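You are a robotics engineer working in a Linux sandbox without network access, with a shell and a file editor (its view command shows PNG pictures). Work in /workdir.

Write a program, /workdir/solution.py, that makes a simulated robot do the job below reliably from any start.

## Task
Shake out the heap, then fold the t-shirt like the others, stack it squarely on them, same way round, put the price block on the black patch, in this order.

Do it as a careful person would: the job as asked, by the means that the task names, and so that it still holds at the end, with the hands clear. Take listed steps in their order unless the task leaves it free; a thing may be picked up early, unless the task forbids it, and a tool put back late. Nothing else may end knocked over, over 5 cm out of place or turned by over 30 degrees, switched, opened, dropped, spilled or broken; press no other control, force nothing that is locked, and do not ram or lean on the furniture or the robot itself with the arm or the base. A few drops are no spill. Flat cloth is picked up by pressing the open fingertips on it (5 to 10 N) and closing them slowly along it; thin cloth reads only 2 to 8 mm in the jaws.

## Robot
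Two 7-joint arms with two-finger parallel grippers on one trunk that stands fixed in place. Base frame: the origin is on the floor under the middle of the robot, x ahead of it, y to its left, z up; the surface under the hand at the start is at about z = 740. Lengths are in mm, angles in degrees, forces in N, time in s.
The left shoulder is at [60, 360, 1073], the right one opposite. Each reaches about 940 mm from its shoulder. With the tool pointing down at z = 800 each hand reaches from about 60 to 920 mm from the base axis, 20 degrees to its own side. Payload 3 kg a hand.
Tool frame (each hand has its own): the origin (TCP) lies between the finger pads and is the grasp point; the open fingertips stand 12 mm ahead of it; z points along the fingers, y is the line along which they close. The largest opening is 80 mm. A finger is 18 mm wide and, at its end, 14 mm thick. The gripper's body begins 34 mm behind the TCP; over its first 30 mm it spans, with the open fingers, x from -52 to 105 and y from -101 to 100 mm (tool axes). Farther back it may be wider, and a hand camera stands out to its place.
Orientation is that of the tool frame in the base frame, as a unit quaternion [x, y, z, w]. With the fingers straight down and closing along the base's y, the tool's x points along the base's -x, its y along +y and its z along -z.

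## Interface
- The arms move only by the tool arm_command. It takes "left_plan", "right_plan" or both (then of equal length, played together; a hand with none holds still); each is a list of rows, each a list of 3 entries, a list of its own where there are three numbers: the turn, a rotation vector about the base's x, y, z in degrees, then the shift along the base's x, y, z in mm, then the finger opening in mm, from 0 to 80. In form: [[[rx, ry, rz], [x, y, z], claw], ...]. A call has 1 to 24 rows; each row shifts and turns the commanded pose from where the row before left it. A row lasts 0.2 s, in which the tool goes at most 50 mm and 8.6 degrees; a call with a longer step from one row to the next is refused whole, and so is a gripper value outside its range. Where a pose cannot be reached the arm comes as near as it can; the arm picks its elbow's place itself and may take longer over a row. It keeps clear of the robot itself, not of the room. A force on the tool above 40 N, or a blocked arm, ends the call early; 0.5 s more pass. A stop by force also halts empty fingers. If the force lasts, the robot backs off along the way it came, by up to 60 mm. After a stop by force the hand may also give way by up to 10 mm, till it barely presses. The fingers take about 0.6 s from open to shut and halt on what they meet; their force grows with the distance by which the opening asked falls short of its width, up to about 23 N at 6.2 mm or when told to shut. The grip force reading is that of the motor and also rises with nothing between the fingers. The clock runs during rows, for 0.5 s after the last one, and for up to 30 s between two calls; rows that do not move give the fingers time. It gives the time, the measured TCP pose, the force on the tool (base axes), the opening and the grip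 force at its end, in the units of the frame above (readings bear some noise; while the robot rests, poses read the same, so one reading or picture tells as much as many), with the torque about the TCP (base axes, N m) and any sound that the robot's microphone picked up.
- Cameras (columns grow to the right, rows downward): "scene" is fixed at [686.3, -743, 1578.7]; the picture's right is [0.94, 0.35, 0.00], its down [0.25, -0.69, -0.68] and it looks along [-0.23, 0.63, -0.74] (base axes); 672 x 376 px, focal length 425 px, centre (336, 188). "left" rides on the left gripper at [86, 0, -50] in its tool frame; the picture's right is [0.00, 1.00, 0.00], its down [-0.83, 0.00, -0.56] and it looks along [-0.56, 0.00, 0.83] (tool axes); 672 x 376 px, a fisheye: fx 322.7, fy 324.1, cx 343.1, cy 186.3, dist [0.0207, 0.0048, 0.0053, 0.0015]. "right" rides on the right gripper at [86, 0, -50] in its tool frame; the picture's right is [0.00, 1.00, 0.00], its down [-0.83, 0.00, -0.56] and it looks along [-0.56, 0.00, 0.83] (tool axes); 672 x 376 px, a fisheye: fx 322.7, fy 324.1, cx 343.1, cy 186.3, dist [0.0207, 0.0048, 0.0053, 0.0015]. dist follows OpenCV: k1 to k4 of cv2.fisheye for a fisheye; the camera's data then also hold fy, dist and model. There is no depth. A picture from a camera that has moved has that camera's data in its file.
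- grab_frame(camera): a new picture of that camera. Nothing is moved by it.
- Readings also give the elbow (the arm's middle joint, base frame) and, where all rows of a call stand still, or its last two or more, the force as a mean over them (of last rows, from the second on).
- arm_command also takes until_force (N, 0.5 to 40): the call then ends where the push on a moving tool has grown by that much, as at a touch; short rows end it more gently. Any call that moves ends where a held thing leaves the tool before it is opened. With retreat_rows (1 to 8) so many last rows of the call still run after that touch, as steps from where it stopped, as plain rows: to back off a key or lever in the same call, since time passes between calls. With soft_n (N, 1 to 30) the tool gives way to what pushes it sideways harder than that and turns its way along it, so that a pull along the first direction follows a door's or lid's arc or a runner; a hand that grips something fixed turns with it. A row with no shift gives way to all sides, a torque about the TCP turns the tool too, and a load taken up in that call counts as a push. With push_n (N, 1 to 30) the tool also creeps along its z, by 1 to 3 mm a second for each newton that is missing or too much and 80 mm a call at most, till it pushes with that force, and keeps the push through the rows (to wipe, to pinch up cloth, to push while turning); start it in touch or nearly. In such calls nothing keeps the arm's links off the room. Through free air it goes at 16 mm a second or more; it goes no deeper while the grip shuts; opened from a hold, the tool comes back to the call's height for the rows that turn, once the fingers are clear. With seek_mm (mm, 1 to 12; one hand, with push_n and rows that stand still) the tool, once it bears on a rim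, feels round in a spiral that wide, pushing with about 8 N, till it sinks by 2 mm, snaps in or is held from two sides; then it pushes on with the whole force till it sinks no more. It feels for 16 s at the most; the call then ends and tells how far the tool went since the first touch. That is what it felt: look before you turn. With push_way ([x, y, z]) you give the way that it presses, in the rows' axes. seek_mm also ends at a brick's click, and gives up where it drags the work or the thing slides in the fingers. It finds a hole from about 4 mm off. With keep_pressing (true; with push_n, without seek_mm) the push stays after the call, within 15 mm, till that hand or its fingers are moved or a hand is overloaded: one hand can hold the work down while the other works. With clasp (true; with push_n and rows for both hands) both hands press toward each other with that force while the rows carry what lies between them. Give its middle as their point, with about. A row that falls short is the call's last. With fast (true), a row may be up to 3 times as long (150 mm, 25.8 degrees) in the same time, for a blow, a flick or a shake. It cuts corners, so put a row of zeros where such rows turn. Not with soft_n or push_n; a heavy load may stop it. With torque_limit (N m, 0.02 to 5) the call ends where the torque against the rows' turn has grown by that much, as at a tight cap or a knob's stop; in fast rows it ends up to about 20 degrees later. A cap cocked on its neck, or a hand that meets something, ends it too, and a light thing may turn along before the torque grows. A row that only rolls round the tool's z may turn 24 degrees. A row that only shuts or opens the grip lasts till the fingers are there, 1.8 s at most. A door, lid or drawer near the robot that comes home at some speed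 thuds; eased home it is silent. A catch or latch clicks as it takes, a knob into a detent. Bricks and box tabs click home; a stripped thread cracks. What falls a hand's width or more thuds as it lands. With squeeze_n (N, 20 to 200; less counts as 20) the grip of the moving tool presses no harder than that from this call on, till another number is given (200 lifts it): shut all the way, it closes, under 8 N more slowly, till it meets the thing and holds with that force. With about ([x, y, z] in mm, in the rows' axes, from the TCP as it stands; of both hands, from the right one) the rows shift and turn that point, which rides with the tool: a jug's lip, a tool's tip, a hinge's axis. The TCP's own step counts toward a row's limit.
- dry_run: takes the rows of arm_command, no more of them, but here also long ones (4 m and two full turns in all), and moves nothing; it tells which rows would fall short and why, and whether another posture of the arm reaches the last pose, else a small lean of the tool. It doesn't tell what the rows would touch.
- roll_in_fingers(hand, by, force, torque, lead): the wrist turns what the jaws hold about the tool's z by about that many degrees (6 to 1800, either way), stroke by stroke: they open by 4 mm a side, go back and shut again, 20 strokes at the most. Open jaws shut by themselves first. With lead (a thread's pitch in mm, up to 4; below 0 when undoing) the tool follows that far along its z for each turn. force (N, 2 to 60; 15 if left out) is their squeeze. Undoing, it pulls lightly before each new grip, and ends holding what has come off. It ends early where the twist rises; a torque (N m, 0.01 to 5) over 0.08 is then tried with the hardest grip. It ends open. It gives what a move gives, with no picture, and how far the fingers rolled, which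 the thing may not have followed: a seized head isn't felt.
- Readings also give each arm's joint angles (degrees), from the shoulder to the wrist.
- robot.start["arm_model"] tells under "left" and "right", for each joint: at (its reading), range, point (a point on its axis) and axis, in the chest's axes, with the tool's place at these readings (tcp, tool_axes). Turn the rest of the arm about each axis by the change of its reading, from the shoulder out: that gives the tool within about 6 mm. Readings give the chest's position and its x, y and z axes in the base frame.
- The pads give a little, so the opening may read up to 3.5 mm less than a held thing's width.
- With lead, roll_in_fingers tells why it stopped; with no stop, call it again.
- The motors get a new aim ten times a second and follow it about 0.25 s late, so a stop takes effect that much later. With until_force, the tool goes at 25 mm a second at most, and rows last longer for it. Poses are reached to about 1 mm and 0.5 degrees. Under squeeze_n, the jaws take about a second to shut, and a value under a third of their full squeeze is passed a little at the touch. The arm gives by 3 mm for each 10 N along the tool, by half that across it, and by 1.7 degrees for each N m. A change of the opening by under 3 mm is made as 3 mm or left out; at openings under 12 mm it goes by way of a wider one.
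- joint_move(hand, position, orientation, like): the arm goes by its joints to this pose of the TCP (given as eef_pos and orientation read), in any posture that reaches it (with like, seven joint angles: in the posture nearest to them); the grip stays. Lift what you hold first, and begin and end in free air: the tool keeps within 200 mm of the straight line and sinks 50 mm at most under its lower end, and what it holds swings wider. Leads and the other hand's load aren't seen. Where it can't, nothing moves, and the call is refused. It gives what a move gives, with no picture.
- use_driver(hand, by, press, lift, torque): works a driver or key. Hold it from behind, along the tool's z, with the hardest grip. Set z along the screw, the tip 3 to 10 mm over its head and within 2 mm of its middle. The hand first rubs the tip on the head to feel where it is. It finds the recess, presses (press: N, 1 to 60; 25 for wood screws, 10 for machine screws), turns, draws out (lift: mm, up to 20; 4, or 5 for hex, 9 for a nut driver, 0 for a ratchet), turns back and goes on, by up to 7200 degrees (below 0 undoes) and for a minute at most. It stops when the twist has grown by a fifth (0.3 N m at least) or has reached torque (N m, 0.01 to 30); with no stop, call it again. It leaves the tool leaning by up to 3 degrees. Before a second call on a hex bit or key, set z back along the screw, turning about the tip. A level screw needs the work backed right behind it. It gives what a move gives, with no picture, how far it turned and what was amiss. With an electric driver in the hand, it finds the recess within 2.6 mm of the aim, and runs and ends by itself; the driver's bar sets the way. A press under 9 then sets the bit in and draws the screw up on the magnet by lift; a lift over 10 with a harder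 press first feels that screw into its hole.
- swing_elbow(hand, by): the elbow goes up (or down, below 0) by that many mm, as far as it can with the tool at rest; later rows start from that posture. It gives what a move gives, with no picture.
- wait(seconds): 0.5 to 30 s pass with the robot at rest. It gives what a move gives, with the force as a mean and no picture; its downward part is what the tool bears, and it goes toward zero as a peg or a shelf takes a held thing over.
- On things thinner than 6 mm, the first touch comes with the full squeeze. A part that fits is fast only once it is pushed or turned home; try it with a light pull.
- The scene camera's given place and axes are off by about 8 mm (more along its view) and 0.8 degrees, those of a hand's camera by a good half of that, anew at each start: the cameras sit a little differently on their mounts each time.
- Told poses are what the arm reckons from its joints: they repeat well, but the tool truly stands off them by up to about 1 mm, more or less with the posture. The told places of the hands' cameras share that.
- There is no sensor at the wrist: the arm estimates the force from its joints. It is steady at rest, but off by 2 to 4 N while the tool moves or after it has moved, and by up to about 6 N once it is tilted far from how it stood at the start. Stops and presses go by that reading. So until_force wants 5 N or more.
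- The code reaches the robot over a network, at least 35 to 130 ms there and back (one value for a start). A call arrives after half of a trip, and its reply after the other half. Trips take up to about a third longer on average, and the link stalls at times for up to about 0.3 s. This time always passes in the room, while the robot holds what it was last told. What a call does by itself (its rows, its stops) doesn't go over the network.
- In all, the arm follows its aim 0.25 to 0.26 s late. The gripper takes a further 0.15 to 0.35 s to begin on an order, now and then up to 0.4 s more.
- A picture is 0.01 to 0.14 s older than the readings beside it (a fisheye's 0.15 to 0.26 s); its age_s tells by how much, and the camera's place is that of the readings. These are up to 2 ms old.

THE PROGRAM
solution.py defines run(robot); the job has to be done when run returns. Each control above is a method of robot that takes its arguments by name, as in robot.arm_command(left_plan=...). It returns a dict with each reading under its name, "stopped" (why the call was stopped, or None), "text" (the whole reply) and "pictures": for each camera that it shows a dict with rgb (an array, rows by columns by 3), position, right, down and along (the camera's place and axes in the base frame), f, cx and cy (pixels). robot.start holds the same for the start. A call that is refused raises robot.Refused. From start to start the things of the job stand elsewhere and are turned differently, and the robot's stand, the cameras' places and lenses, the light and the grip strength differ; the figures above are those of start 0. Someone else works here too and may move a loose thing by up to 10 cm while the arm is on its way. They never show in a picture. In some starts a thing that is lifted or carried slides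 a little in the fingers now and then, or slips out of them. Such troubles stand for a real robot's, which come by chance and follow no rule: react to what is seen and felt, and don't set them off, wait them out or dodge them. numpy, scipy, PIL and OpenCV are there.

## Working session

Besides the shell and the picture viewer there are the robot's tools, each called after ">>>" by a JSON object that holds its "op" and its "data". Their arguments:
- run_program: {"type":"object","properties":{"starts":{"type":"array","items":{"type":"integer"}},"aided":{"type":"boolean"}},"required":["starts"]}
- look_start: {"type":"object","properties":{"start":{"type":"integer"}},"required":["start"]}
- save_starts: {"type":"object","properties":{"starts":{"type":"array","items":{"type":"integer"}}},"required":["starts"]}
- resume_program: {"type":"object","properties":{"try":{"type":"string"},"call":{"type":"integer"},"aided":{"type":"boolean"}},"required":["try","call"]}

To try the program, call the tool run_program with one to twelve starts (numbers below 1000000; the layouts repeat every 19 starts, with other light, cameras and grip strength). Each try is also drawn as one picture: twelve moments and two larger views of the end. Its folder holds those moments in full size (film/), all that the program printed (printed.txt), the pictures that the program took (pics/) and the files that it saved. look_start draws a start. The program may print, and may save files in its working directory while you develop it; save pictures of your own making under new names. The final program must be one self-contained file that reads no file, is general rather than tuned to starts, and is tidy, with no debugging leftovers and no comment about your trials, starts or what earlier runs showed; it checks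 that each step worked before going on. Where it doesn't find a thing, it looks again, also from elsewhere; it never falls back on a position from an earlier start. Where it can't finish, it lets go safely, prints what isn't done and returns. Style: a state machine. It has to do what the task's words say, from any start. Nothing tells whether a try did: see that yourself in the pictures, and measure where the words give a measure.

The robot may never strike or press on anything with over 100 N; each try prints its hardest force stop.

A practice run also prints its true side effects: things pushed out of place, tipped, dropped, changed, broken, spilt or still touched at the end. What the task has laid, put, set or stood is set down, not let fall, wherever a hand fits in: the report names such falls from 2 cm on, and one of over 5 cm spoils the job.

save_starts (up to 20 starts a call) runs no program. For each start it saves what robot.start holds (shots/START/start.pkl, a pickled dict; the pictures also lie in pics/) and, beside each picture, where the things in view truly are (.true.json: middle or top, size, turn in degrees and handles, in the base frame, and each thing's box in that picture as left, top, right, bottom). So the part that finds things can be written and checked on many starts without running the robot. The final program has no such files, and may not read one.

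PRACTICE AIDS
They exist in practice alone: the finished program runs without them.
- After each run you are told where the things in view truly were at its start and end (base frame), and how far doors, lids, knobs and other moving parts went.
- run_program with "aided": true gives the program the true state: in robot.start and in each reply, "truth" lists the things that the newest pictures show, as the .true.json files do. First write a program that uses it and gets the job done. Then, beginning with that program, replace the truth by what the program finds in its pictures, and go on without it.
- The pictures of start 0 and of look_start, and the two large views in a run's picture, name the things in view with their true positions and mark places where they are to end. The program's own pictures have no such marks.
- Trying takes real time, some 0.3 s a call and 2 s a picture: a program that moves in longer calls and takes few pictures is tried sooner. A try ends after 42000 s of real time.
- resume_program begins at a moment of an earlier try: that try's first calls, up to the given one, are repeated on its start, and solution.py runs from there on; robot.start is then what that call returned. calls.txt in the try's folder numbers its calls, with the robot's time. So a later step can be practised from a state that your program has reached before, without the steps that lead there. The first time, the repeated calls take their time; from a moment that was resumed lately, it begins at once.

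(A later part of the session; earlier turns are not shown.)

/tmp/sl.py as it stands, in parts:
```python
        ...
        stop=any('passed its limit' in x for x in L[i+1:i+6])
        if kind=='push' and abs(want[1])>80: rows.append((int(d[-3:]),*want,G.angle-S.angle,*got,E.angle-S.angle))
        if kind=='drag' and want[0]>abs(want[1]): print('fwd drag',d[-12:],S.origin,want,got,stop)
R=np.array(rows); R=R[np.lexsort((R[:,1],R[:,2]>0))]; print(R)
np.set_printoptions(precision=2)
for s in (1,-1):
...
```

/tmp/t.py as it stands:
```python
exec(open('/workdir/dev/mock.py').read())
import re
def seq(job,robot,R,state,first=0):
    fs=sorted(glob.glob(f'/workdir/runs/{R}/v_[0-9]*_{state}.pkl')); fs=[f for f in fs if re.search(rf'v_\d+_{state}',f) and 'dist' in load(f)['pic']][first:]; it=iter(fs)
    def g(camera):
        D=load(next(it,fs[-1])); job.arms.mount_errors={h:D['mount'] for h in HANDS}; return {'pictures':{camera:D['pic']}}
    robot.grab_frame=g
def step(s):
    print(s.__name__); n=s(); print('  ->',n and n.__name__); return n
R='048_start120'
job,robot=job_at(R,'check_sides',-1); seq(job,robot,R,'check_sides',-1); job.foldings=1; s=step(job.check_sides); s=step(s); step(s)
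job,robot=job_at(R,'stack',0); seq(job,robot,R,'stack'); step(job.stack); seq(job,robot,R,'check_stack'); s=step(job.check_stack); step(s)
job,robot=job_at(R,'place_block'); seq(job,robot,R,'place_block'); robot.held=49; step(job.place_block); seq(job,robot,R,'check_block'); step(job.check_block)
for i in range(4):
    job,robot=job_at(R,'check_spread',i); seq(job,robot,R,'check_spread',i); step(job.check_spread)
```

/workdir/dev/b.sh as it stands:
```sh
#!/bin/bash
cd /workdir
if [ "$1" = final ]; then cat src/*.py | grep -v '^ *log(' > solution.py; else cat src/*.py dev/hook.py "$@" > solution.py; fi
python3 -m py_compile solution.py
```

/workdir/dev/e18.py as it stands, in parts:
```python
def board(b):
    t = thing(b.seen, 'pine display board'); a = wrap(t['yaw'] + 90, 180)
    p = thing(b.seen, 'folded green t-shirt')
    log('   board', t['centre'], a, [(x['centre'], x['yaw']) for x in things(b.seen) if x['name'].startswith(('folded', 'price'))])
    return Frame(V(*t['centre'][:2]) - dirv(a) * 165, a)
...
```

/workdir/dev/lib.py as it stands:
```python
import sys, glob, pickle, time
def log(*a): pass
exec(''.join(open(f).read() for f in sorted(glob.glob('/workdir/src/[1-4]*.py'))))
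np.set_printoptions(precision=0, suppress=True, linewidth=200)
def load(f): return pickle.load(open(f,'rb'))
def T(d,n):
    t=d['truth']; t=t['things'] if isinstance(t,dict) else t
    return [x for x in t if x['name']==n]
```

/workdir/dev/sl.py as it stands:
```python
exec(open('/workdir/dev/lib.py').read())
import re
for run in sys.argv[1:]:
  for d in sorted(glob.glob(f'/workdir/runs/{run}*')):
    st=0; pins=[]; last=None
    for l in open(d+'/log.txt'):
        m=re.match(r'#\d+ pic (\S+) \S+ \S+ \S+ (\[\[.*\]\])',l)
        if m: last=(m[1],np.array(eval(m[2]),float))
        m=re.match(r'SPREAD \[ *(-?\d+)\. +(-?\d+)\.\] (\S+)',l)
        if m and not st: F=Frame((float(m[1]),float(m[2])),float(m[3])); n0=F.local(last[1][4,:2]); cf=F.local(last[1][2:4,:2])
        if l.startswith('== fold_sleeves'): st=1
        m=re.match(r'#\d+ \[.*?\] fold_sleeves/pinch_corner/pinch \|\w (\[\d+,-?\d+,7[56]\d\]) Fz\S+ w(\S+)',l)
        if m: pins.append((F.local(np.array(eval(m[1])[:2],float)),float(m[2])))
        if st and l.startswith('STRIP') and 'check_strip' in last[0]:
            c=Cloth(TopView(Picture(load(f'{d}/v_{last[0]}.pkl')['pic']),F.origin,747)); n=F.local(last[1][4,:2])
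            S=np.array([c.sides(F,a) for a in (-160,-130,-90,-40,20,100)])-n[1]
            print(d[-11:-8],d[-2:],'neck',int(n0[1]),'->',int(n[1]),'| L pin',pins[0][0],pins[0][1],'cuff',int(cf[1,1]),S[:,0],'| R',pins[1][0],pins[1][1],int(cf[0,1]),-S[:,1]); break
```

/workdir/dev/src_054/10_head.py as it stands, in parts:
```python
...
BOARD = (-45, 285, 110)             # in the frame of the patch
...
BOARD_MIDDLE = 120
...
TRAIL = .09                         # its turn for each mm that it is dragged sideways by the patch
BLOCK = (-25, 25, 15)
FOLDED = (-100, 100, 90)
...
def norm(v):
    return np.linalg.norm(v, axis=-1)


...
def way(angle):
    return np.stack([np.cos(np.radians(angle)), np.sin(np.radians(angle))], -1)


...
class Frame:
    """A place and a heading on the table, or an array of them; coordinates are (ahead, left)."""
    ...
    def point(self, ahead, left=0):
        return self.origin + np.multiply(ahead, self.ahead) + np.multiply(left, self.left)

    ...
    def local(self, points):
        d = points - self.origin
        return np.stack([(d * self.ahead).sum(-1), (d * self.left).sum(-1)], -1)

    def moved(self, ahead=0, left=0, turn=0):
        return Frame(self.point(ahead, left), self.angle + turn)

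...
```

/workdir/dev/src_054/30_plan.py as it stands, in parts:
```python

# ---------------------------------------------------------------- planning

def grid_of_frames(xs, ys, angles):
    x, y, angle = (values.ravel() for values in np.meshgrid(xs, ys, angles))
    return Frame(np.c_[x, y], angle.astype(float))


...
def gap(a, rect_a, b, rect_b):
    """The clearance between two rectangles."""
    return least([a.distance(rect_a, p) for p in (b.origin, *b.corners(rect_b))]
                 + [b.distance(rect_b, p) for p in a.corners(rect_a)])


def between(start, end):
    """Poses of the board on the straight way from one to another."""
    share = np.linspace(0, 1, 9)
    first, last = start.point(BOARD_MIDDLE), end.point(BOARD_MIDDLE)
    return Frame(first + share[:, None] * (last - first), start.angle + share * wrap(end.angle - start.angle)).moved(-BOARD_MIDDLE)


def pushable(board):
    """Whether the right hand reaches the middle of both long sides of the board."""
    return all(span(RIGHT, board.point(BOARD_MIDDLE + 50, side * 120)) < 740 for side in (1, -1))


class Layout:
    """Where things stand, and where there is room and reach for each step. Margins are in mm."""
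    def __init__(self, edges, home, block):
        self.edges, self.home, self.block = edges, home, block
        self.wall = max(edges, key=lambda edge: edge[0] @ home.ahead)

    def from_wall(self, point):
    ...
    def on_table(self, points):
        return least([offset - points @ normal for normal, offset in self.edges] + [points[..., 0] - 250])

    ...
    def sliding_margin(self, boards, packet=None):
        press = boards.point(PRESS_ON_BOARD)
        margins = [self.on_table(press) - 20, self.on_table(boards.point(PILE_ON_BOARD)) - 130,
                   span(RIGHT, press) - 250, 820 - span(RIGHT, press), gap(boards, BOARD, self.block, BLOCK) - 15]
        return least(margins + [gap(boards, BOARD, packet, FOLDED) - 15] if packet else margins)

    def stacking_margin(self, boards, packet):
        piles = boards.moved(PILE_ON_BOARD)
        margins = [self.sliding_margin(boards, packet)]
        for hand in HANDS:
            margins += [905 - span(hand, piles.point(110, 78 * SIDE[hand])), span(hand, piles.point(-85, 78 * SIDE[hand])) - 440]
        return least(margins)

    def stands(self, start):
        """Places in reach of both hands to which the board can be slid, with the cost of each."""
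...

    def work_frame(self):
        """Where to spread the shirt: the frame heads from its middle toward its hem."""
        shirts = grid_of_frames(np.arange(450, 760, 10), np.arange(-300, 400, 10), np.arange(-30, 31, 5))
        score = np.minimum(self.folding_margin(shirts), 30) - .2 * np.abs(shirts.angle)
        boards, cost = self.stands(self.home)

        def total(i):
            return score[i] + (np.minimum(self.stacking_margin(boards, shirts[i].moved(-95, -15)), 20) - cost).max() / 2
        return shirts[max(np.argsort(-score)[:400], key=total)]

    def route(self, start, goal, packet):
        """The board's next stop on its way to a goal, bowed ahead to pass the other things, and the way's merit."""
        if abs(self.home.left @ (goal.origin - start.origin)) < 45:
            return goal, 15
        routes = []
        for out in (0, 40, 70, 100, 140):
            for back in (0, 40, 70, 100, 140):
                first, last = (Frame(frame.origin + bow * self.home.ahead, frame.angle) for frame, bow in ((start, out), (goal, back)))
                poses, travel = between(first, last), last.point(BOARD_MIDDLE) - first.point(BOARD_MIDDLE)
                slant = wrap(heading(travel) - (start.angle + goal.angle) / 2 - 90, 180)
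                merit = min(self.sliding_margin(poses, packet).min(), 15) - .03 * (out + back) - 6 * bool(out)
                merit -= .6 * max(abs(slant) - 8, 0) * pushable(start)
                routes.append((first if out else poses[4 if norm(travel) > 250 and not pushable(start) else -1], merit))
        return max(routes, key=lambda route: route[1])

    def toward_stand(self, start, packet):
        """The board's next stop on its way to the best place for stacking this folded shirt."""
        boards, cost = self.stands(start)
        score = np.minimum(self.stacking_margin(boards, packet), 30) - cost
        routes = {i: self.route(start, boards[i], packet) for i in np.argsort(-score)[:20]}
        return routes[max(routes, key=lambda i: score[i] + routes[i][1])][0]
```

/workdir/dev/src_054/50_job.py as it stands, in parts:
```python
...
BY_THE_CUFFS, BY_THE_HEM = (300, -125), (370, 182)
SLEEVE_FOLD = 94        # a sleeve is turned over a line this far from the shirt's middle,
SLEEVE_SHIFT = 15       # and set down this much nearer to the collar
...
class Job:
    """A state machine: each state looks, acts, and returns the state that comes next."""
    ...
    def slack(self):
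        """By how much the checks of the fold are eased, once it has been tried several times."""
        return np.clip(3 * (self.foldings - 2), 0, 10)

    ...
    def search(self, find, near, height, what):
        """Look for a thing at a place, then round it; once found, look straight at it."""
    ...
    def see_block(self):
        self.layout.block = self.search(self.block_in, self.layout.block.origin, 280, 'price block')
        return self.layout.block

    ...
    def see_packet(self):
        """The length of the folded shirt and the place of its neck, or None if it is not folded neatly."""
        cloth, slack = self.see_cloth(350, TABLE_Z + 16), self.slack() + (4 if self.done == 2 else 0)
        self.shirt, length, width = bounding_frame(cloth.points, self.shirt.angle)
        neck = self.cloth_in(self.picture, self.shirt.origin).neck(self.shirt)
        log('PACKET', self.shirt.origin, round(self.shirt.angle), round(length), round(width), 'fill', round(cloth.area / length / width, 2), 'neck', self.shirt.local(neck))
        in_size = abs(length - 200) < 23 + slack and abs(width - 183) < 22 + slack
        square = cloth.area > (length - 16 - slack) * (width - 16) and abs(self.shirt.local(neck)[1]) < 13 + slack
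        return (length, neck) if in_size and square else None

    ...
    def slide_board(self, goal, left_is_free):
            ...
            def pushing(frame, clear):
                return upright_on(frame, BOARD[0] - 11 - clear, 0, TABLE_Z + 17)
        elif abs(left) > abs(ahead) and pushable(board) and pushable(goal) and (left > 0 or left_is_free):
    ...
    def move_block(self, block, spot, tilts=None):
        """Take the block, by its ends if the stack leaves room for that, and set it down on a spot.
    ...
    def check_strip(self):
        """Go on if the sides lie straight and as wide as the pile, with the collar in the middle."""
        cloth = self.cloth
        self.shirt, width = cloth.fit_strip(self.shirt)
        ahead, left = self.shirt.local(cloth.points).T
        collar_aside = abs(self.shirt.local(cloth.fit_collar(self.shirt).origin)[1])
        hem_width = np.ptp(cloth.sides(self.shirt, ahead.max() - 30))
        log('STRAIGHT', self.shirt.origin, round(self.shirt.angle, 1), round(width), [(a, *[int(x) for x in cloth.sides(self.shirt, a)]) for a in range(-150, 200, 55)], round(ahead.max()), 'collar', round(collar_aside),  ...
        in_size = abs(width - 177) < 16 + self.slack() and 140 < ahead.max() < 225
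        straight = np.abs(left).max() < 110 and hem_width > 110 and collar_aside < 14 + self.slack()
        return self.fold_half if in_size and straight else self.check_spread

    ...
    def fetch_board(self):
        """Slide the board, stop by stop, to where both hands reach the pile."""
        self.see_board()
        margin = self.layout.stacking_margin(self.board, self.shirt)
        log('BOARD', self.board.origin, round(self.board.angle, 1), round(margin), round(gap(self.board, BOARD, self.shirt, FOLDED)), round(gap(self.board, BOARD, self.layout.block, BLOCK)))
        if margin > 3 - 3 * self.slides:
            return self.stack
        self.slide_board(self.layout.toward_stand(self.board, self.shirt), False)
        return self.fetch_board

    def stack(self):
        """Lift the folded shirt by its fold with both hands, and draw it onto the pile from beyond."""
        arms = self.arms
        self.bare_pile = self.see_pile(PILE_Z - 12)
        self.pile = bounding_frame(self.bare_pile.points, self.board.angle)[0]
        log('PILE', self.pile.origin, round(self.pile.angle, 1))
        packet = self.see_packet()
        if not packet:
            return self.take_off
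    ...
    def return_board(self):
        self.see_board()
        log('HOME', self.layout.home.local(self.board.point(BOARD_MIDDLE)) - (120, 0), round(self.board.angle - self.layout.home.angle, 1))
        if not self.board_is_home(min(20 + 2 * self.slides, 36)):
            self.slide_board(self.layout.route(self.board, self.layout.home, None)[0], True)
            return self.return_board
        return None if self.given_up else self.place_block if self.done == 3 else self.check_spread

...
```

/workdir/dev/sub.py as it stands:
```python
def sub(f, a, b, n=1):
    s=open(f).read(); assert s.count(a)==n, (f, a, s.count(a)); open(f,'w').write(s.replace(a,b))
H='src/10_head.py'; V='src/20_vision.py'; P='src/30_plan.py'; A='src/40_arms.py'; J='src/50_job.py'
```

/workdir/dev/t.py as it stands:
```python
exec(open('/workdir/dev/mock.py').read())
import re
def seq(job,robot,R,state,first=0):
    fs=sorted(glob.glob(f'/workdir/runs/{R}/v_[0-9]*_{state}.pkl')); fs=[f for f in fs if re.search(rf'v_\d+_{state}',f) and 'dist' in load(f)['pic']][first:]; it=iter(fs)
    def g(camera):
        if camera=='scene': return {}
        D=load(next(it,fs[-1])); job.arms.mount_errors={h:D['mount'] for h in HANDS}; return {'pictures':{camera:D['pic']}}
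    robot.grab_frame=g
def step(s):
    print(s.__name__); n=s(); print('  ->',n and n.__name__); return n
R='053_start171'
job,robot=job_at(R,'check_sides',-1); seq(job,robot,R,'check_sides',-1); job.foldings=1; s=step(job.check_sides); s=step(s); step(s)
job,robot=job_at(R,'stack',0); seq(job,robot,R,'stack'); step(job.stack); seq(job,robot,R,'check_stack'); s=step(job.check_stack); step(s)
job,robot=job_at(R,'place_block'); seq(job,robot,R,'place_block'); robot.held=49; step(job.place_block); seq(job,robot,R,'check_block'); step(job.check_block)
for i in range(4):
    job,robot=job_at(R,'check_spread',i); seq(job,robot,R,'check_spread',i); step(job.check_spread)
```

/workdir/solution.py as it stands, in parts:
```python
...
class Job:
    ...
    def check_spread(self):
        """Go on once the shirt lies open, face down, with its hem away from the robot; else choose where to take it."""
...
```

View /tmp/all.png

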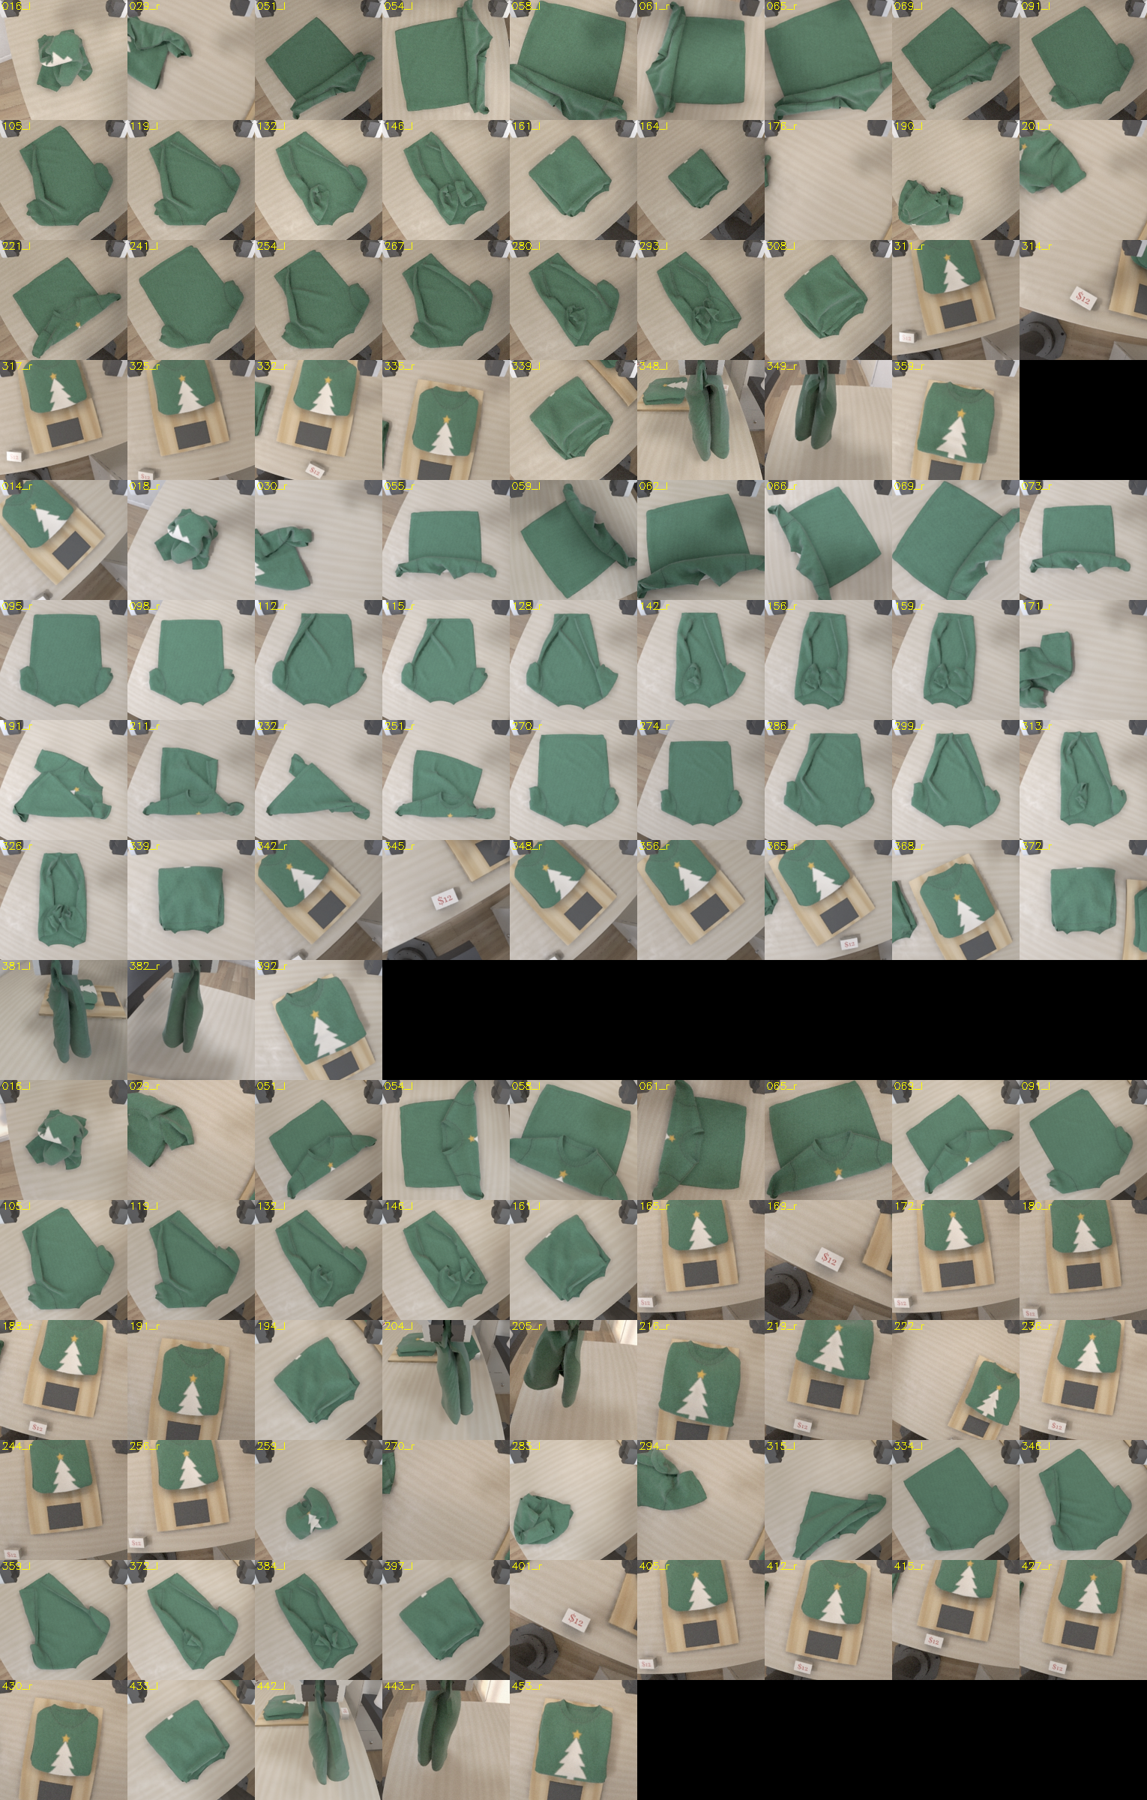

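```bash
cd /workdir && python3 - <<'E'
s=open('/tmp/sl.py').read()
s=s.replace("if kind=='push' and abs(want[1])>80:","if abs(want[1])<abs(want[0]) and pushable(S) and (kind=='push' or want[0]<0):").replace("if kind=='drag' and want[0]>abs(want[1]):","if 0:").replace("(int(d[-3:]),*want,","(S.origin[0],*want,")
s=s[:s.index('R=np.array(rows)')]+"R=np.array(rows)\nfor r in (R[R[:,1]>0],R[R[:,1]<0]): e=r[:,4:7]-r[:,1:4]; print(len(r),e.mean(0).round(1).tolist(),e.std(0).round(1).tolist()); print(np.c_[r[:,0],r[:,1],e[:,0]].T)"
exec(s)
E
cat > dev/simslide.py <<'E'
"""offline: run fetch_board/return_board with a model of the pushes. simslide.py SRC"""
import sys,glob,pickle,re
def log(*a): pass
exec(''.join(open(f).read() for f in sorted(glob.glob(sys.argv[1]+'/*.py'))))
np.set_printoptions(precision=0, suppress=True, linewidth=200)
rng=np.random.default_rng(1)
class Sim(Job):
    def __init__(s): s.visits=Counter(); s.slides=0; s.given_up=False; s.done=3; s.moves=[]; s.gaps=[]
    def see_board(s): s.board=Frame(s.true.origin+rng.normal(0,1.5,2),s.true.angle+rng.normal(0,.5)); return s.board
    def slide_board(s,goal,free): s.goal=goal; s.free=free; Job.slide_board(s,goal,free)
    def move(s,end,name):
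        p=between(s.true,end); s.gaps.append((gap(p,BOARD,s.layout.block,BLOCK).min(),99 if s.free else gap(p,BOARD,s.shirt,FOLDED).min())); s.true=end; s.moves.append(name)
    def push_board(s,path):
        M=Frame(s.true.point(120),(s.true.angle+s.goal.angle)/2); a,l=M.local(s.goal.point(120))
        if a>abs(l): s.move(s.true.moved(a-SHORT),'F')
        else: s.move(Frame(M.point(1,l-np.sign(l)*2),s.goal.angle).moved(-120),'S')
    def drag_board(s,goal,aside,gently): s.move(Frame(goal.origin-.08*(goal.origin-s.true.origin),s.true.angle-TRAIL*s.true.local(goal.origin)[1]),'!' if gently else 'd')
SHORT=float(sys.argv[2]); tot=Counter(); G=[]; Ms=[]
for d in sorted(glob.glob('/workdir/runs/04[89]*')+glob.glob('/workdir/runs/05[023]*')):
    fs=sorted(glob.glob(d+'/job_*fetch_board.pkl'))
    if not fs: continue
    D=pickle.load(open(fs[0],'rb')); F=lambda k:Frame(*D[k])
    if not pushable(F('home')): continue
    j=Sim(); j.layout=Layout(D['edges'],F('home'),F('block')); j.shirt=F('shirt'); j.true=F('home')
    while j.fetch_board()==j.fetch_board and j.slides<15: pass
    m=j.layout.stacking_margin(j.true,j.shirt); st=j.true; j.slides=0; j.moves.append('|')
    while j.return_board()==j.return_board and j.slides<15: pass
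    g=np.min(j.gaps,0); G.append(g); Ms.append(m); tot.update(j.moves)
    if len(sys.argv)>3: print(d[-3:],int(d[-3:])%19,''.join(j.moves),'stand',st.origin,round(st.angle),'margin',round(m),'gaps',g,'home',j.layout.home.local(j.true.origin),round(j.true.angle-j.layout.home.angle))
print(tot,'gaps min',np.min(G,0),'p20',np.percentile(G,20,axis=0),'margin',round(min(Ms)),round(np.mean(Ms)))
E
python3 dev/simslide.py dev/src_054 7 v
```

```text
36 [-5.7, -0.4, 0.0] [1.0, 1.6, 0.3]
[[341. 384. 404. 393. 358. 345. 336. 342. 406. 382. 404. 392. 361. 346. 413. 419. 338. 343. 403. 402. 408. 360. 367. 346. 353. 356. 411. 337. 343. 343. 404. 384. 403. 392. 348. 335.]
 [ 70.  70.  39.  70.  70.  70.  70.  70.  40.  69.  40.  70.  70.  70.  40.  40.  71.  69.  40.  40.  40.  70.  70.  70.  70.  70.  40.  70. 100.  99.  40.  69.  40.  70.  70.  40.]
 [ -7.  -5.  -5.  -5.  -7.  -4.  -6.  -6.  -8.  -5.  -7.  -6.  -7.  -5.  -5.  -7.  -5.  -5.  -4.  -5.  -6.  -6.  -7.  -5.  -6.  -6.  -5.  -5.  -6.  -8.  -6.  -6.  -5.  -5.  -4.  -6.]]
37 [6.5, 1.9, 0.8] [1.9, 2.8, 1.1]
[[ 406.  452.  478.  498.  423.  445.  454.  402.  409.  480.  447.  456.  453.  450.  406.  408.  437.  477.  443.  428.  433.  417.  450.  422.  444.  446.  435.  436.  444.  449.  478.  457.
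   435.  440.  419.  447.  442.]
 [ -66.  -68.  -74. -105.  -65. -100.  -41.  -67.  -67.  -75.  -65.  -64.  -41.  -37.  -70.  -66.  -33.  -75.  -41.  -68.  -73.  -71. -104.  -76.  -34. -110.  -99.  -94.  -40.  -66.  -75.  -64.
   -75.  -80.  -73.  -35. -108.]
 [   5.    7.    5.    6.    7.    9.    5.    9.    6.    2.    7.    5.    5.    4.    7.    5.    7.    7.    4.    6.    5.    7.    9.   11.    8.    5.    8.    7.    5.    7.    8.    5.
     8.    9.    4.    3.    9.]]
114 0 S|S stand [ 423. -221.] -3 margin 3 gaps [17. 93.] home [2. 2.] 0
116 2 FS!|Sd stand [ 436. -350.] 10 margin 32 gaps [ 8. 51.] home [8. 1.] 1
120 6 FS|Sd stand [ 418. -250.] 0 margin -1 gaps [43. 55.] home [5. 0.] 0
121 7 FS|!Sd stand [ 446. -241.] 1 margin -1 gaps [12. 73.] home [6. 0.] 0
125 11 FS|Sd stand [ 431. -363.] 10 margin 28 gaps [54. 99.] home [5. 0.] 0
126 12 FS|!Sd stand [ 446. -241.] 0 margin -1 gaps [13. 66.] home [6. 0.] 0
127 13 FS|Sd stand [ 457. -262.] 0 margin 17 gaps [32. 68.] home [5. 0.] 0
128 14 FS|Sd stand [ 419. -333.] 9 margin 11 gaps [41. 59.] home [5. 0.] 0
130 16 FS|!Sd stand [ 383. -485.] 17 margin 2 gaps [15. 32.] home [8. 1.] 1
133 0 FS|Sd stand [ 446. -282.] 0 margin 26 gaps [41. 84.] home [3. 0.] 0
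135 2 FS!|Sd stand [ 446. -310.] 5 margin 33 gaps [24. 53.] home [8. 0.] 1
139 6 FS|Sd stand [ 431. -219.] -6 margin 5 gaps [44. 64.] home [5. 0.] 0
140 7 FS|Sd stand [ 464. -200.] -7 margin 15 gaps [29. 48.] home [3. 0.] 0
145 12 FS!|Sd stand [ 477. -240.] 1 margin 33 gaps [10. 51.] home [6. 0.] 0
147 14 FS|Sd stand [ 421. -333.] 8 margin 12 gaps [44. 99.] home [5. 0.] 0
149 16 FS|Sd stand [ 377. -457.] 18 margin 2 gaps [14. 43.] home [ 5. -0.] 0
152 0 FS|Sd stand [ 443. -282.] 0 margin 23 gaps [40. 95.] home [3. 0.] 0
154 2 FS!|Sd stand [ 446. -310.] 4 margin 30 gaps [26. 43.] home [8. 0.] 1
158 6 FS|Sd stand [ 442. -292.] 1 margin 23 gaps [46. 64.] home [8. 0.] 0
159 7 FS|Sd stand [ 460. -210.] -6 margin 10 gaps [25. 57.] home [3. 0.] 0
163 11 FS|Sd stand [ 432. -392.] 12 margin 28 gaps [53. 99.] home [5. 0.] 0
164 12 FS!|Sd stand [ 477. -230.] 1 margin 31 gaps [ 9. 51.] home [6. 0.] 0
165 13 FS|Sd stand [ 455. -262.] 0 margin 16 gaps [30. 57.] home [5. 0.] 0
166 14 FS|Sd stand [ 422. -333.] 8 margin 14 gaps [45. 67.] home [5. 0.] 0
168 16 FS|Sd stand [ 381. -475.] 18 margin 2 gaps [14. 38.] home [ 5. -0.] 0
171 0 FS|Sd stand [ 447. -272.] -1 margin 26 gaps [42. 99.] home [3. 0.] 0
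173 2 FS!|Sd stand [ 446. -310.] 5 margin 33 gaps [26. 69.] home [9. 1.] 1
Counter({'S': 54, '|': 27, 'F': 26, 'd': 26, '!': 9}) gaps min [ 8. 32.] p20 [14. 51.] margin -1 17
```

```bash
cd /workdir && python3 - <<'E'
exec(open('dev/sub.py').read())
s=open(P).read(); a=s.index("        routes = []\n        for out in"); b=s.index("        return max(routes, key=lambda route: route[1])")
s=s[:a]+'''        pushed, routes = pushable(start) and pushable(goal), []
        onward = way((start.angle + goal.angle) / 2) @ (goal.point(BOARD_MIDDLE) - start.point(BOARD_MIDDLE))
        for out in (*BOWS, max(onward, 20)) if pushed else BOWS:
            for back in [out - onward] if pushed else BOWS:     # a board that is pushed goes square to its side
                first, last = (Frame(frame.origin + bow * self.home.ahead, frame.angle) for frame, bow in ((start, out), (goal, back)))
                poses, travel = between(first, last), last.point(BOARD_MIDDLE) - first.point(BOARD_MIDDLE)
                merit = min(self.sliding_margin(poses, packet).min(), 15) - .03 * (out + back) - 6 * bool(out) + .6 * min(back, 0)
                routes.append((first if out else poses[4 if norm(travel) > 250 and not pushed else -1], merit))
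'''+s[b:]
s=s.replace("# ---------------------------------------------------------------- planning\n\n","# ---------------------------------------------------------------- planning\n\nBOWS = (0, 40, 70, 100, 140)\n\n\n")
open(P,'w').write(s)
sub(J,"BOARD[0] - 11 - clear","BOARD[0] - 6 - clear")
E
python3 dev/simslide.py src 1 v
```

```text
114 0 FFS|Sd stand [ 468. -252.] -3 margin 27 gaps [44. 99.] home [4. 0.] 0
116 2 FS|Sd stand [ 440. -361.] 10 margin 31 gaps [52. 67.] home [9. 0.] 0
120 6 FS|Sd stand [ 449. -252.] 0 margin 30 gaps [43. 57.] home [8. 0.] 0
121 7 FS|Sd stand [ 481. -242.] 0 margin 33 gaps [35. 77.] home [5. 0.] 0
125 11 FS|Sd stand [ 441. -381.] 11 margin 24 gaps [63. 99.] home [6. 0.] 0
126 12 FS|Sd stand [ 477. -252.] 1 margin 30 gaps [44. 77.] home [5. 0.] 0
127 13 FS|Sd stand [ 472. -262.] 0 margin 27 gaps [34. 68.] home [6. 0.] 0
128 14 FS|Sd stand [ 440. -332.] 9 margin 32 gaps [60. 61.] home [7. 0.] 0
130 16 FS|Sd stand [ 398. -482.] 17 margin 9 gaps [31. 34.] home [7. 0.] 0
133 0 FS|Sd stand [ 450. -282.] 0 margin 30 gaps [41. 85.] home [3. 0.] 0
135 2 FS|Sd stand [ 450. -302.] 3 margin 33 gaps [57. 52.] home [8. 0.] 0
139 6 FS|Sd stand [ 461. -232.] -7 margin 29 gaps [44. 75.] home [8. 0.] 0
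140 7 FS|Sd stand [ 482. -202.] -7 margin 30 gaps [33. 48.] home [4. 0.] 0
145 12 FS|Sd stand [ 478. -252.] 1 margin 34 gaps [48. 63.] home [6. 0.] 0
147 14 FS|Sd stand [ 440. -332.] 8 margin 32 gaps [58. 99.] home [7. 0.] 0
149 16 FS|Sd stand [ 410. -452.] 17 margin 22 gaps [47. 50.] home [8. 0.] 0
152 0 FS|Sd stand [ 451. -282.] 0 margin 30 gaps [42. 96.] home [3. 0.] 0
154 2 FS|Sd stand [ 442. -332.] 4 margin 24 gaps [57. 67.] home [8. 0.] 0
158 6 FS|Sd stand [ 451. -292.] 1 margin 30 gaps [46. 64.] home [8. 0.] 0
159 7 FS|Sd stand [ 478. -212.] -6 margin 29 gaps [35. 59.] home [4. 0.] 0
163 11 FS|Sd stand [ 431. -392.] 13 margin 29 gaps [52. 99.] home [5. 0.] 0
164 12 FS|Sd stand [ 482. -262.] 2 margin 29 gaps [49. 82.] home [6. 0.] 0
165 13 FS|Sd stand [ 470. -252.] -1 margin 31 gaps [32. 49.] home [6. 0.] 0
166 14 FS|Sd stand [ 440. -332.] 8 margin 31 gaps [58. 70.] home [7. 0.] 0
168 16 FS|Sd stand [ 400. -472.] 18 margin 18 gaps [33. 40.] home [7. 0.] 0
171 0 FS|Sd stand [ 450. -282.] 0 margin 30 gaps [43. 99.] home [3. 0.] 0
173 2 FS|Sd stand [ 447. -312.] 4 margin 34 gaps [57. 73.] home [9. 0.] 0
Counter({'S': 54, 'F': 28, '|': 27, 'd': 27}) gaps min [31. 34.] p20 [35. 53.] margin 9 28
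```

```bash
cd /workdir && python3 - <<'E'
s=open('dev/simslide.py').read()
s=s[:s.index('SHORT=float')]+'''SHORT=float(sys.argv[2]); R=np.random.default_rng(5); res={}
ds=sorted(glob.glob('/workdir/runs/05[23]*'))[:19]
for d in ds:
  D=pickle.load(open(sorted(glob.glob(d+'/job_*fetch_board.pkl'))[0],'rb')); F=lambda k:Frame(*D[k])
  for what in ('none','block','block','board','board','stand'):
    j=Sim(); j.layout=Layout(D['edges'],F('home'),F('block')); j.shirt=F('shirt'); j.true=F('home')
    for _ in range(99):
        off=way(R.uniform(0,360))*R.uniform(40,100); b=Frame(F('block').origin+off*(what=='block'),F('block').angle); h=Frame(F('home').origin+off*(what=='board'),F('home').angle)
        if gap(h,BOARD,b,BLOCK)>10 and j.layout.on_table(b.origin)>20 and j.layout.on_table(h.point(-45))>5: break
    j.layout.block=b; j.layout.home=j.true=h
    while j.fetch_board()==j.fetch_board and j.slides<15: pass
    n1=j.slides; m=j.layout.stacking_margin(j.true,j.shirt); j.slides=0; j.moves.append('|')
    if what=='stand':
        t=Frame(j.true.origin+off,j.true.angle)
        if gap(t,BOARD,b,BLOCK)>10: j.true=t
    while j.return_board()==j.return_board and j.slides<15: pass
    g=np.min(j.gaps or [(99,99)],0); res.setdefault((pushable(F('home')),what),[]).append((n1,j.slides,m,g[0],g[1],j.moves.count('!')))
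    if max(n1,j.slides)>7 or g.min()<0: print('  ',d[-3:],what,off,''.join(j.moves),round(m),g)
for k,v in res.items(): v=np.array(v); print(k,len(v),'slides',v[:,:2].mean(0).round(1).tolist(),'max',v[:,:2].max(0),'margin min',v[:,2].min().round(),'gaps min',v[:,3:5].min(0),'fwd drags',v[:,5].sum())
'''
open('dev/simslide2.py','w').write(s)
E
(python3 dev/simslide2.py dev/src_054 6 > /tmp/o1.txt 2>&1 &) ; python3 dev/simslide2.py src 1 > /tmp/o2.txt 2>&1; sleep 45; echo OLD; cat /tmp/o1.txt; echo NEW; cat /tmp/o2.txt
```

```text
OLD
   152 board [-31. -44.] S!|Sd 26 [-23.  54.]
   153 board [ 29. -30.] ddd|dd 8 [-11.   5.]
   154 block [96.  9.] FS!|Sd 13 [-10.  25.]
   154 board [ -4. -80.] S!|Sd 28 [-35.  38.]
   155 block [64. 51.] dddddd|!ddd -12 [-19.  -4.]
   156 block [-60.  43.] dddSdSddd|!dd -24 [  6. -11.]
   156 board [ 53. -28.] d!dd|ddd 10 [-22.  -1.]
   157 block [46. 55.] Fddd|!!d!dd -5 [  5. -16.]
   159 block [11. 92.] S!|Sd 28 [-8. 46.]
   160 block [36. 93.] FddddSddFFdFdF|!!ddd -38 [ 15. -30.]
   160 block [-18.  64.] dddddddS|!dd -21 [16. -8.]
   161 board [ 46. -24.] ddd|ddd 8 [-13.  -1.]
   161 board [ -6. -55.] ddd|!ddd 7 [ 7. -2.]
   161 stand [21. 56.] ddd|ddd 8 [27. -2.]
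   162 block [-33.  38.] ddddddd|!dd -14 [-12.   1.]
   162 board [ 42. -35.] ddd|ddd 11 [-14.  10.]
   165 board [ -5. -83.] S!|Sd 24 [-36.  55.]
   167 block [ 0. 61.] Fd!dFddFd!dd|d -7 [-3. 99.]
   167 board [97. -0.] d!d|dd 9 [-8. 43.]
   168 block [37. 82.] FS!|Sd 8 [-12.  21.]
   168 board [43.  2.] S!|Sd 17 [-6. 28.]
   169 block [-7. 75.] ddddddddF|!!ddd -23 [ 11. -25.]
   169 block [28. 95.] Fddddddd!ddd|!!ddd -34 [ 13. -31.]
   169 board [ 29. -75.] d!dd|dd 21 [-24.   9.]
   170 block [-2. 94.] ddddSddFddFFd!d|!ddd -62 [-17. -55.]
   170 board [ 70. -53.] d!dd|dd 9 [-53.  10.]
(True, 'none') 9 slides [2.2, 2.1] max [3. 3.] margin min 3.0 gaps min [ 5. 37.] fwd drags 3.0
(True, 'block') 18 slides [2.2, 2.1] max [3. 3.] margin min -4.0 gaps min [-12.  21.] fwd drags 7.0
(True, 'board') 18 slides [1.7, 1.6] max [3. 2.] margin min 3.0 gaps min [-36.  28.] fwd drags 8.0
(True, 'stand') 9 slides [2.2, 2.2] max [3. 3.] margin min -1.0 gaps min [ 7. 35.] fwd drags 4.0
(False, 'none') 10 slides [3.3, 3.5] max [4. 4.] margin min -5.0 gaps min [10.  4.] fwd drags 9.0
(False, 'block') 20 slides [6.4, 3.6] max [15.  6.] margin min -62.0 gaps min [-19. -55.] fwd drags 26.0
(False, 'board') 20 slides [3.2, 3.0] max [4. 4.] margin min -2.0 gaps min [-53.  -2.] fwd drags 13.0
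(False, 'stand') 10 slides [3.5, 3.6] max [4. 4.] margin min 1.0 gaps min [10. -2.] fwd drags 9.0
NEW
   153 board [ 29. -30.] d!dd|dd 8 [-11.   8.]
   155 block [64. 51.] Fd!d|!ddd -8 [-9.  7.]
   156 block [-60.  43.] ddddFSdFdS|!ddd -26 [  6. -11.]
   156 board [ 53. -28.] d!dd|ddd 10 [-22.  -1.]
   157 block [46. 55.] Fddd|!!dFdd -6 [12. -9.]
   160 block [36. 93.] FdddddddFFddF!|!ddd -38 [ 15. -30.]
   160 block [-18.  64.] dddd!Sddd|!dd -25 [ 24. -10.]
   161 board [ 46. -24.] ddd|ddd 8 [-12.  -1.]
   161 board [ -6. -55.] ddd|!ddd 7 [ 7. -2.]
   161 stand [21. 56.] ddd|ddd 8 [26. -2.]
   162 block [-33.  38.] ddddSd|!dd -14 [-12.  -1.]
   162 board [ 42. -35.] ddd|ddd 11 [-15.  10.]
   167 block [ 0. 61.] d!ddddd|!ddd -16 [-18.  -1.]
   167 board [97. -0.] d!d|dd 9 [-8. 43.]
   169 block [-7. 75.] dddddddddd|!!ddd -24 [ 11. -25.]
   169 block [28. 95.] FddddddSdddd!|!ddd -35 [ 16. -31.]
   169 board [ 29. -75.] d!dd|dd 21 [-24.   9.]
   170 board [ 70. -53.] d!dd|dd 11 [-55.  11.]
(True, 'none') 9 slides [2.0, 2.0] max [2. 2.] margin min 20.0 gaps min [32. 35.] fwd drags 0.0
(True, 'block') 18 slides [2.1, 2.0] max [3. 2.] margin min 0.0 gaps min [10. 25.] fwd drags 0.0
(True, 'board') 18 slides [1.8, 1.9] max [2. 4.] margin min 1.0 gaps min [36. 34.] fwd drags 0.0
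(True, 'stand') 9 slides [2.0, 2.0] max [2. 2.] margin min 16.0 gaps min [28. 41.] fwd drags 0.0
(False, 'none') 10 slides [3.2, 3.5] max [4. 4.] margin min -5.0 gaps min [4. 4.] fwd drags 9.0
(False, 'block') 20 slides [5.8, 3.5] max [14.  6.] margin min -38.0 gaps min [-18. -31.] fwd drags 24.0
(False, 'board') 20 slides [3.2, 2.9] max [4. 4.] margin min -1.0 gaps min [-55.  -2.] fwd drags 15.0
(False, 'stand') 10 slides [3.4, 3.7] max [4. 4.] margin min 3.0 gaps min [10. -2.] fwd drags 8.0
```

```bash
cd /workdir && grep -l 'has moved' runs/*/printed.txt | xargs grep -H 'has moved' | head; cat > /tmp/mv.py <<'E'
exec(open('/workdir/dev/lib.py').read())
import re
def num(g): return sorted(glob.glob(g),key=lambda f:int(re.search(r'/(?:v|job)_(\d+)',f)[1]))
n=0
for d in sorted(glob.glob('/workdir/runs/039*')+glob.glob('/workdir/runs/04[45789]*')+glob.glob('/workdir/runs/05[023]*')):
    last={}; n+=1
    for f in num(d+'/v_*.pkl'):
        D=load(f)
        for name in ('price block','pine display board'):
            t=T(D,name)
            if not t: continue
            c=np.array(t[0]['centre'])
            if name in last and norm(c-last[name][0])>8:
                st=f.split('/')[-1]
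                if name=='price block' and 'check_block' not in st and 'right_block' not in st or name!='price block' and 'board' not in st: print(d[-12:],name,last[name][1],'->',st,last[name][0],c-last[name][0])
            last[name]=(c,f.split('/')[-1])
print(n,'runs')
E
python3 /tmp/mv.py
```

```text
runs/037_start46/printed.txt:place_block: the price block has moved
/039_start63 price block v_36_place_block.pkl -> v_37_place_block.pkl [ 303. -232.  755.] [30. 47.  0.]
045_start100 price block v_47_place_block.pkl -> v_48_place_block.pkl [ 653. -217.  755.] [94. 33.  0.]
047_start111 price block v_46_place_block.pkl -> v_47_place_block.pkl [ 294. -484.  755.] [17. 58.  0.]
048_start117 pine display board v_47_place_block.pkl -> v_48_check_block.pkl [ 905. -199.  747.] [47. -6.  0.]
049_start127 price block v_45_place_block.pkl -> v_46_place_block.pkl [ 359. -289.  755.] [57.  4.  0.]
050_start145 price block v_42_return_board.pkl -> v_43_return_board.pkl [ 370. -248.  755.] [  2. -96.   0.]
050_start145 price block v_44_return_board.pkl -> v_45_return_board.pkl [ 372. -344.  755.] [-15.   1.   0.]
050_start147 price block v_84_place_block.pkl -> v_85_place_block.pkl [ 294. -251.  755.] [ 31. -22.   0.]
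053_start166 price block v_32_fetch_board.pkl -> v_33_fetch_board.pkl [ 294. -251.  755.] [-11.  80.   0.]
053_start171 price block v_47_place_block.pkl -> v_48_place_block.pkl [ 343. -235.  755.] [ 71. -10.   0.]
053_start173 price block v_33_fetch_board.pkl -> v_34_fetch_board.pkl [ 315. -329.  755.] [-17. -55.   0.]
108 runs
```

```bash
cd /workdir && python3 - <<'E'
exec(open('dev/sub.py').read())
sub(P,"""        self.edges, self.home, self.block = edges, home, block
""","""        self.edges, self.home, self.block = edges, home, block
        self.block_home = Frame(block.origin, home.angle)
""")
sub(P,'''    def work_frame(self):''','''    def block_is_in_the_way(self, start, packet):
        """Whether the block has been moved, and leaves the board no good place."""
        moved = norm(self.block.origin - self.block_home.origin) > 30
        return moved and self.stacking_margin(self.stands(start)[0], packet).max() < 5

    def work_frame(self):''')
sub(J,'''            return self.stack
        self.slide_board(self.layout.toward_stand(self.board, self.shirt), False)
        return self.fetch_board
''','''            return self.stack
        if self.layout.block_is_in_the_way(self.board, self.shirt) and self.visits[self.clear_way] < 4:
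            return self.clear_way
        self.slide_board(self.layout.toward_stand(self.board, self.shirt), False)
        return self.fetch_board

    def clear_way(self):
        """Set the block back where it stood."""
        self.move_block(self.see_block(), self.layout.block_home)
        self.see_block()
        return self.fetch_board
''')
sub(J,'SLEEVE_FOLD = 94 ','SLEEVE_FOLD = 89 ')
sub(J,'abs(width - 177) < 16 + self.slack()','abs(width - 170) < 17 + self.slack()')
sub(J,'abs(width - 183) < 22 + slack','abs(width - 176) < 22 + slack')
s=open('dev/simslide2.py').read()
s=s.replace("while j.fetch_board()==j.fetch_board and j.slides<15: pass","""while j.slides<15:
        n=j.fetch_board()
        if n==j.clear_way: j.layout.block=F('block'); j.moves.append('C')
        elif n!=j.fetch_board: break""").replace("if max(n1,j.slides)>7 or g.min()<0","if max(n1,j.slides)>7 or g.min()<0 or 'C' in j.moves").replace("('none','block','block','board','board','stand')","('block',)*5")
open('dev/simslide3.py','w').write(s)
E
python3 dev/simslide3.py src 1
```

```text
   153 block [17. 57.] Cddd|!ddd 2 [10.  6.]
   153 block [49. 66.] CFddd|!ddd 1 [28.  6.]
   156 block [-60.  43.] CFddd|!ddd 14 [13. 29.]
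   156 block [-26.  58.] CFddd|!ddd 14 [14. 29.]
   157 block [-37.  25.] Cddd|!ddd 15 [23.  8.]
   157 block [46. 55.] Cddd|!ddd 15 [22.  8.]
   157 block [-4. 69.] Cddd|!ddd 15 [23.  8.]
   159 block [73.  9.] FS!ddd|Sd 13 [-7. 56.]
   160 block [-11.  68.] Cddd|Fdd 15 [32. 21.]
   160 block [21. 56.] Cddd|Fd 15 [30. 24.]
   160 block [-33.  38.] Cddd|!dd 15 [30. 24.]
   160 block [14. 63.] Cddd|Fd 15 [31. 24.]
   161 block [73. 54.] Cddd|!dd 12 [19. 27.]
   161 block [-69.  53.] Cddd|!dd 12 [13. 24.]
   161 block [-34.  70.] Cddd|!dd 8 [27. -2.]
   162 block [-43.  44.] Cddd|!ddd 14 [15. 25.]
   162 block [ 6. 43.] Cddd|!ddd 16 [15. 25.]
   167 block [ 3. 89.] CFd!d|!ddd 7 [21. 41.]
   167 block [89. 36.] Fd!dd|!d!dd 21 [-15.  21.]
   169 block [-1. 44.] Cddd|Fdd 18 [10. 14.]
   169 block [-28.  68.] Cddd|Fdd 18 [10. 14.]
   169 block [-2. 49.] Cddd|Fdd 18 [10. 14.]
   169 block [ 7. 94.] CFddd|Fdd 17 [19. 14.]
   169 block [19. 77.] Cddd|!ddd 18 [10. 14.]
   170 block [-65.  34.] CFddd|!!ddd 14 [29.  7.]
   170 block [43. 43.] CFddd|!ddd 14 [27.  7.]
   170 block [-31.  60.] CFddd|!ddd 14 [28.  4.]
   170 block [39. 73.] CFddd|!ddd 14 [29.  7.]
   170 block [-24.  65.] CFddd|Fdd 14 [32.  7.]
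(True, 'block') 45 slides [2.1, 2.0] max [6. 2.] margin min 2.0 gaps min [-7. 25.] fwd drags 1.0
(False, 'block') 50 slides [3.5, 3.5] max [5. 5.] margin min -3.0 gaps min [-15.  -2.] fwd drags 46.0
```

```bash
cd /workdir && python3 - <<'E'
exec(open('/workdir/dev/lib.py').read())
E=[]
for d in sorted(glob.glob('/workdir/runs/05[023]*')):
    Jb=load(sorted(glob.glob(d+'/job_*check_spread.pkl'))[0]); t=next(T(load(f),'price block') for f in sorted(glob.glob(d+'/v_0*')) if T(load(f),'price block'))[0]['centre'][:2]
    L=Layout(Jb['edges'],Frame(*Jb['home']),Frame(*Jb['block'])); E.append((norm(L.block.origin-t),L.on_table(np.array(t)),L.on_table(L.block.origin)))
print(np.array(E).T)
E
cat > dev/x9.py <<'E'

_fb = Job.fetch_board
def _fetch(self):
    if not pushable(self.layout.home) and self.slides == 0 and not hasattr(self, 'forced') and int(abs(self.arms.robot.start['right_eef_pos'][0])) % 2 == 0:
        self.forced = True; log('FORCED block move')
        b = self.see_block(); self.move_block(b, Frame(b.origin + (-15, 68), self.board.angle)); self.see_block()
    return _fb(self)
_fetch.__name__ = 'fetch_board'; Job.fetch_board = _fetch
E
dev/b.sh /tmp/stop.py dev/full.py dev/x9.py && python3 dev/t.py | grep -c .
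```

```text
[[ 6.  8. 22.  4.  7.  3.  5.  9.  1.  4.  5.  5.  4.  9.  2.  9.  3.  1.  3.  4.  7.  6.  7. 10. 10.  4.  2. 10.  5.  3. 13.  3. 17. 10. 10. 10.]
 [55. 78. 66. 53. 71. 47. 64. 76. 44. 66. 44. 62. 46. 64. 65. 51. 65. 62. 53. 69. 51. 61. 48. 46. 74. 54. 44. 76. 44. 49. 66. 41. 66. 65. 46. 66.]
 [52. 71. 48. 51. 64. 50. 66. 68. 44. 65. 46. 58. 42. 57. 63. 43. 66. 62. 56. 66. 44. 57. 42. 36. 65. 57. 42. 69. 41. 50. 54. 40. 62. 59. 38. 57.]]
72
```

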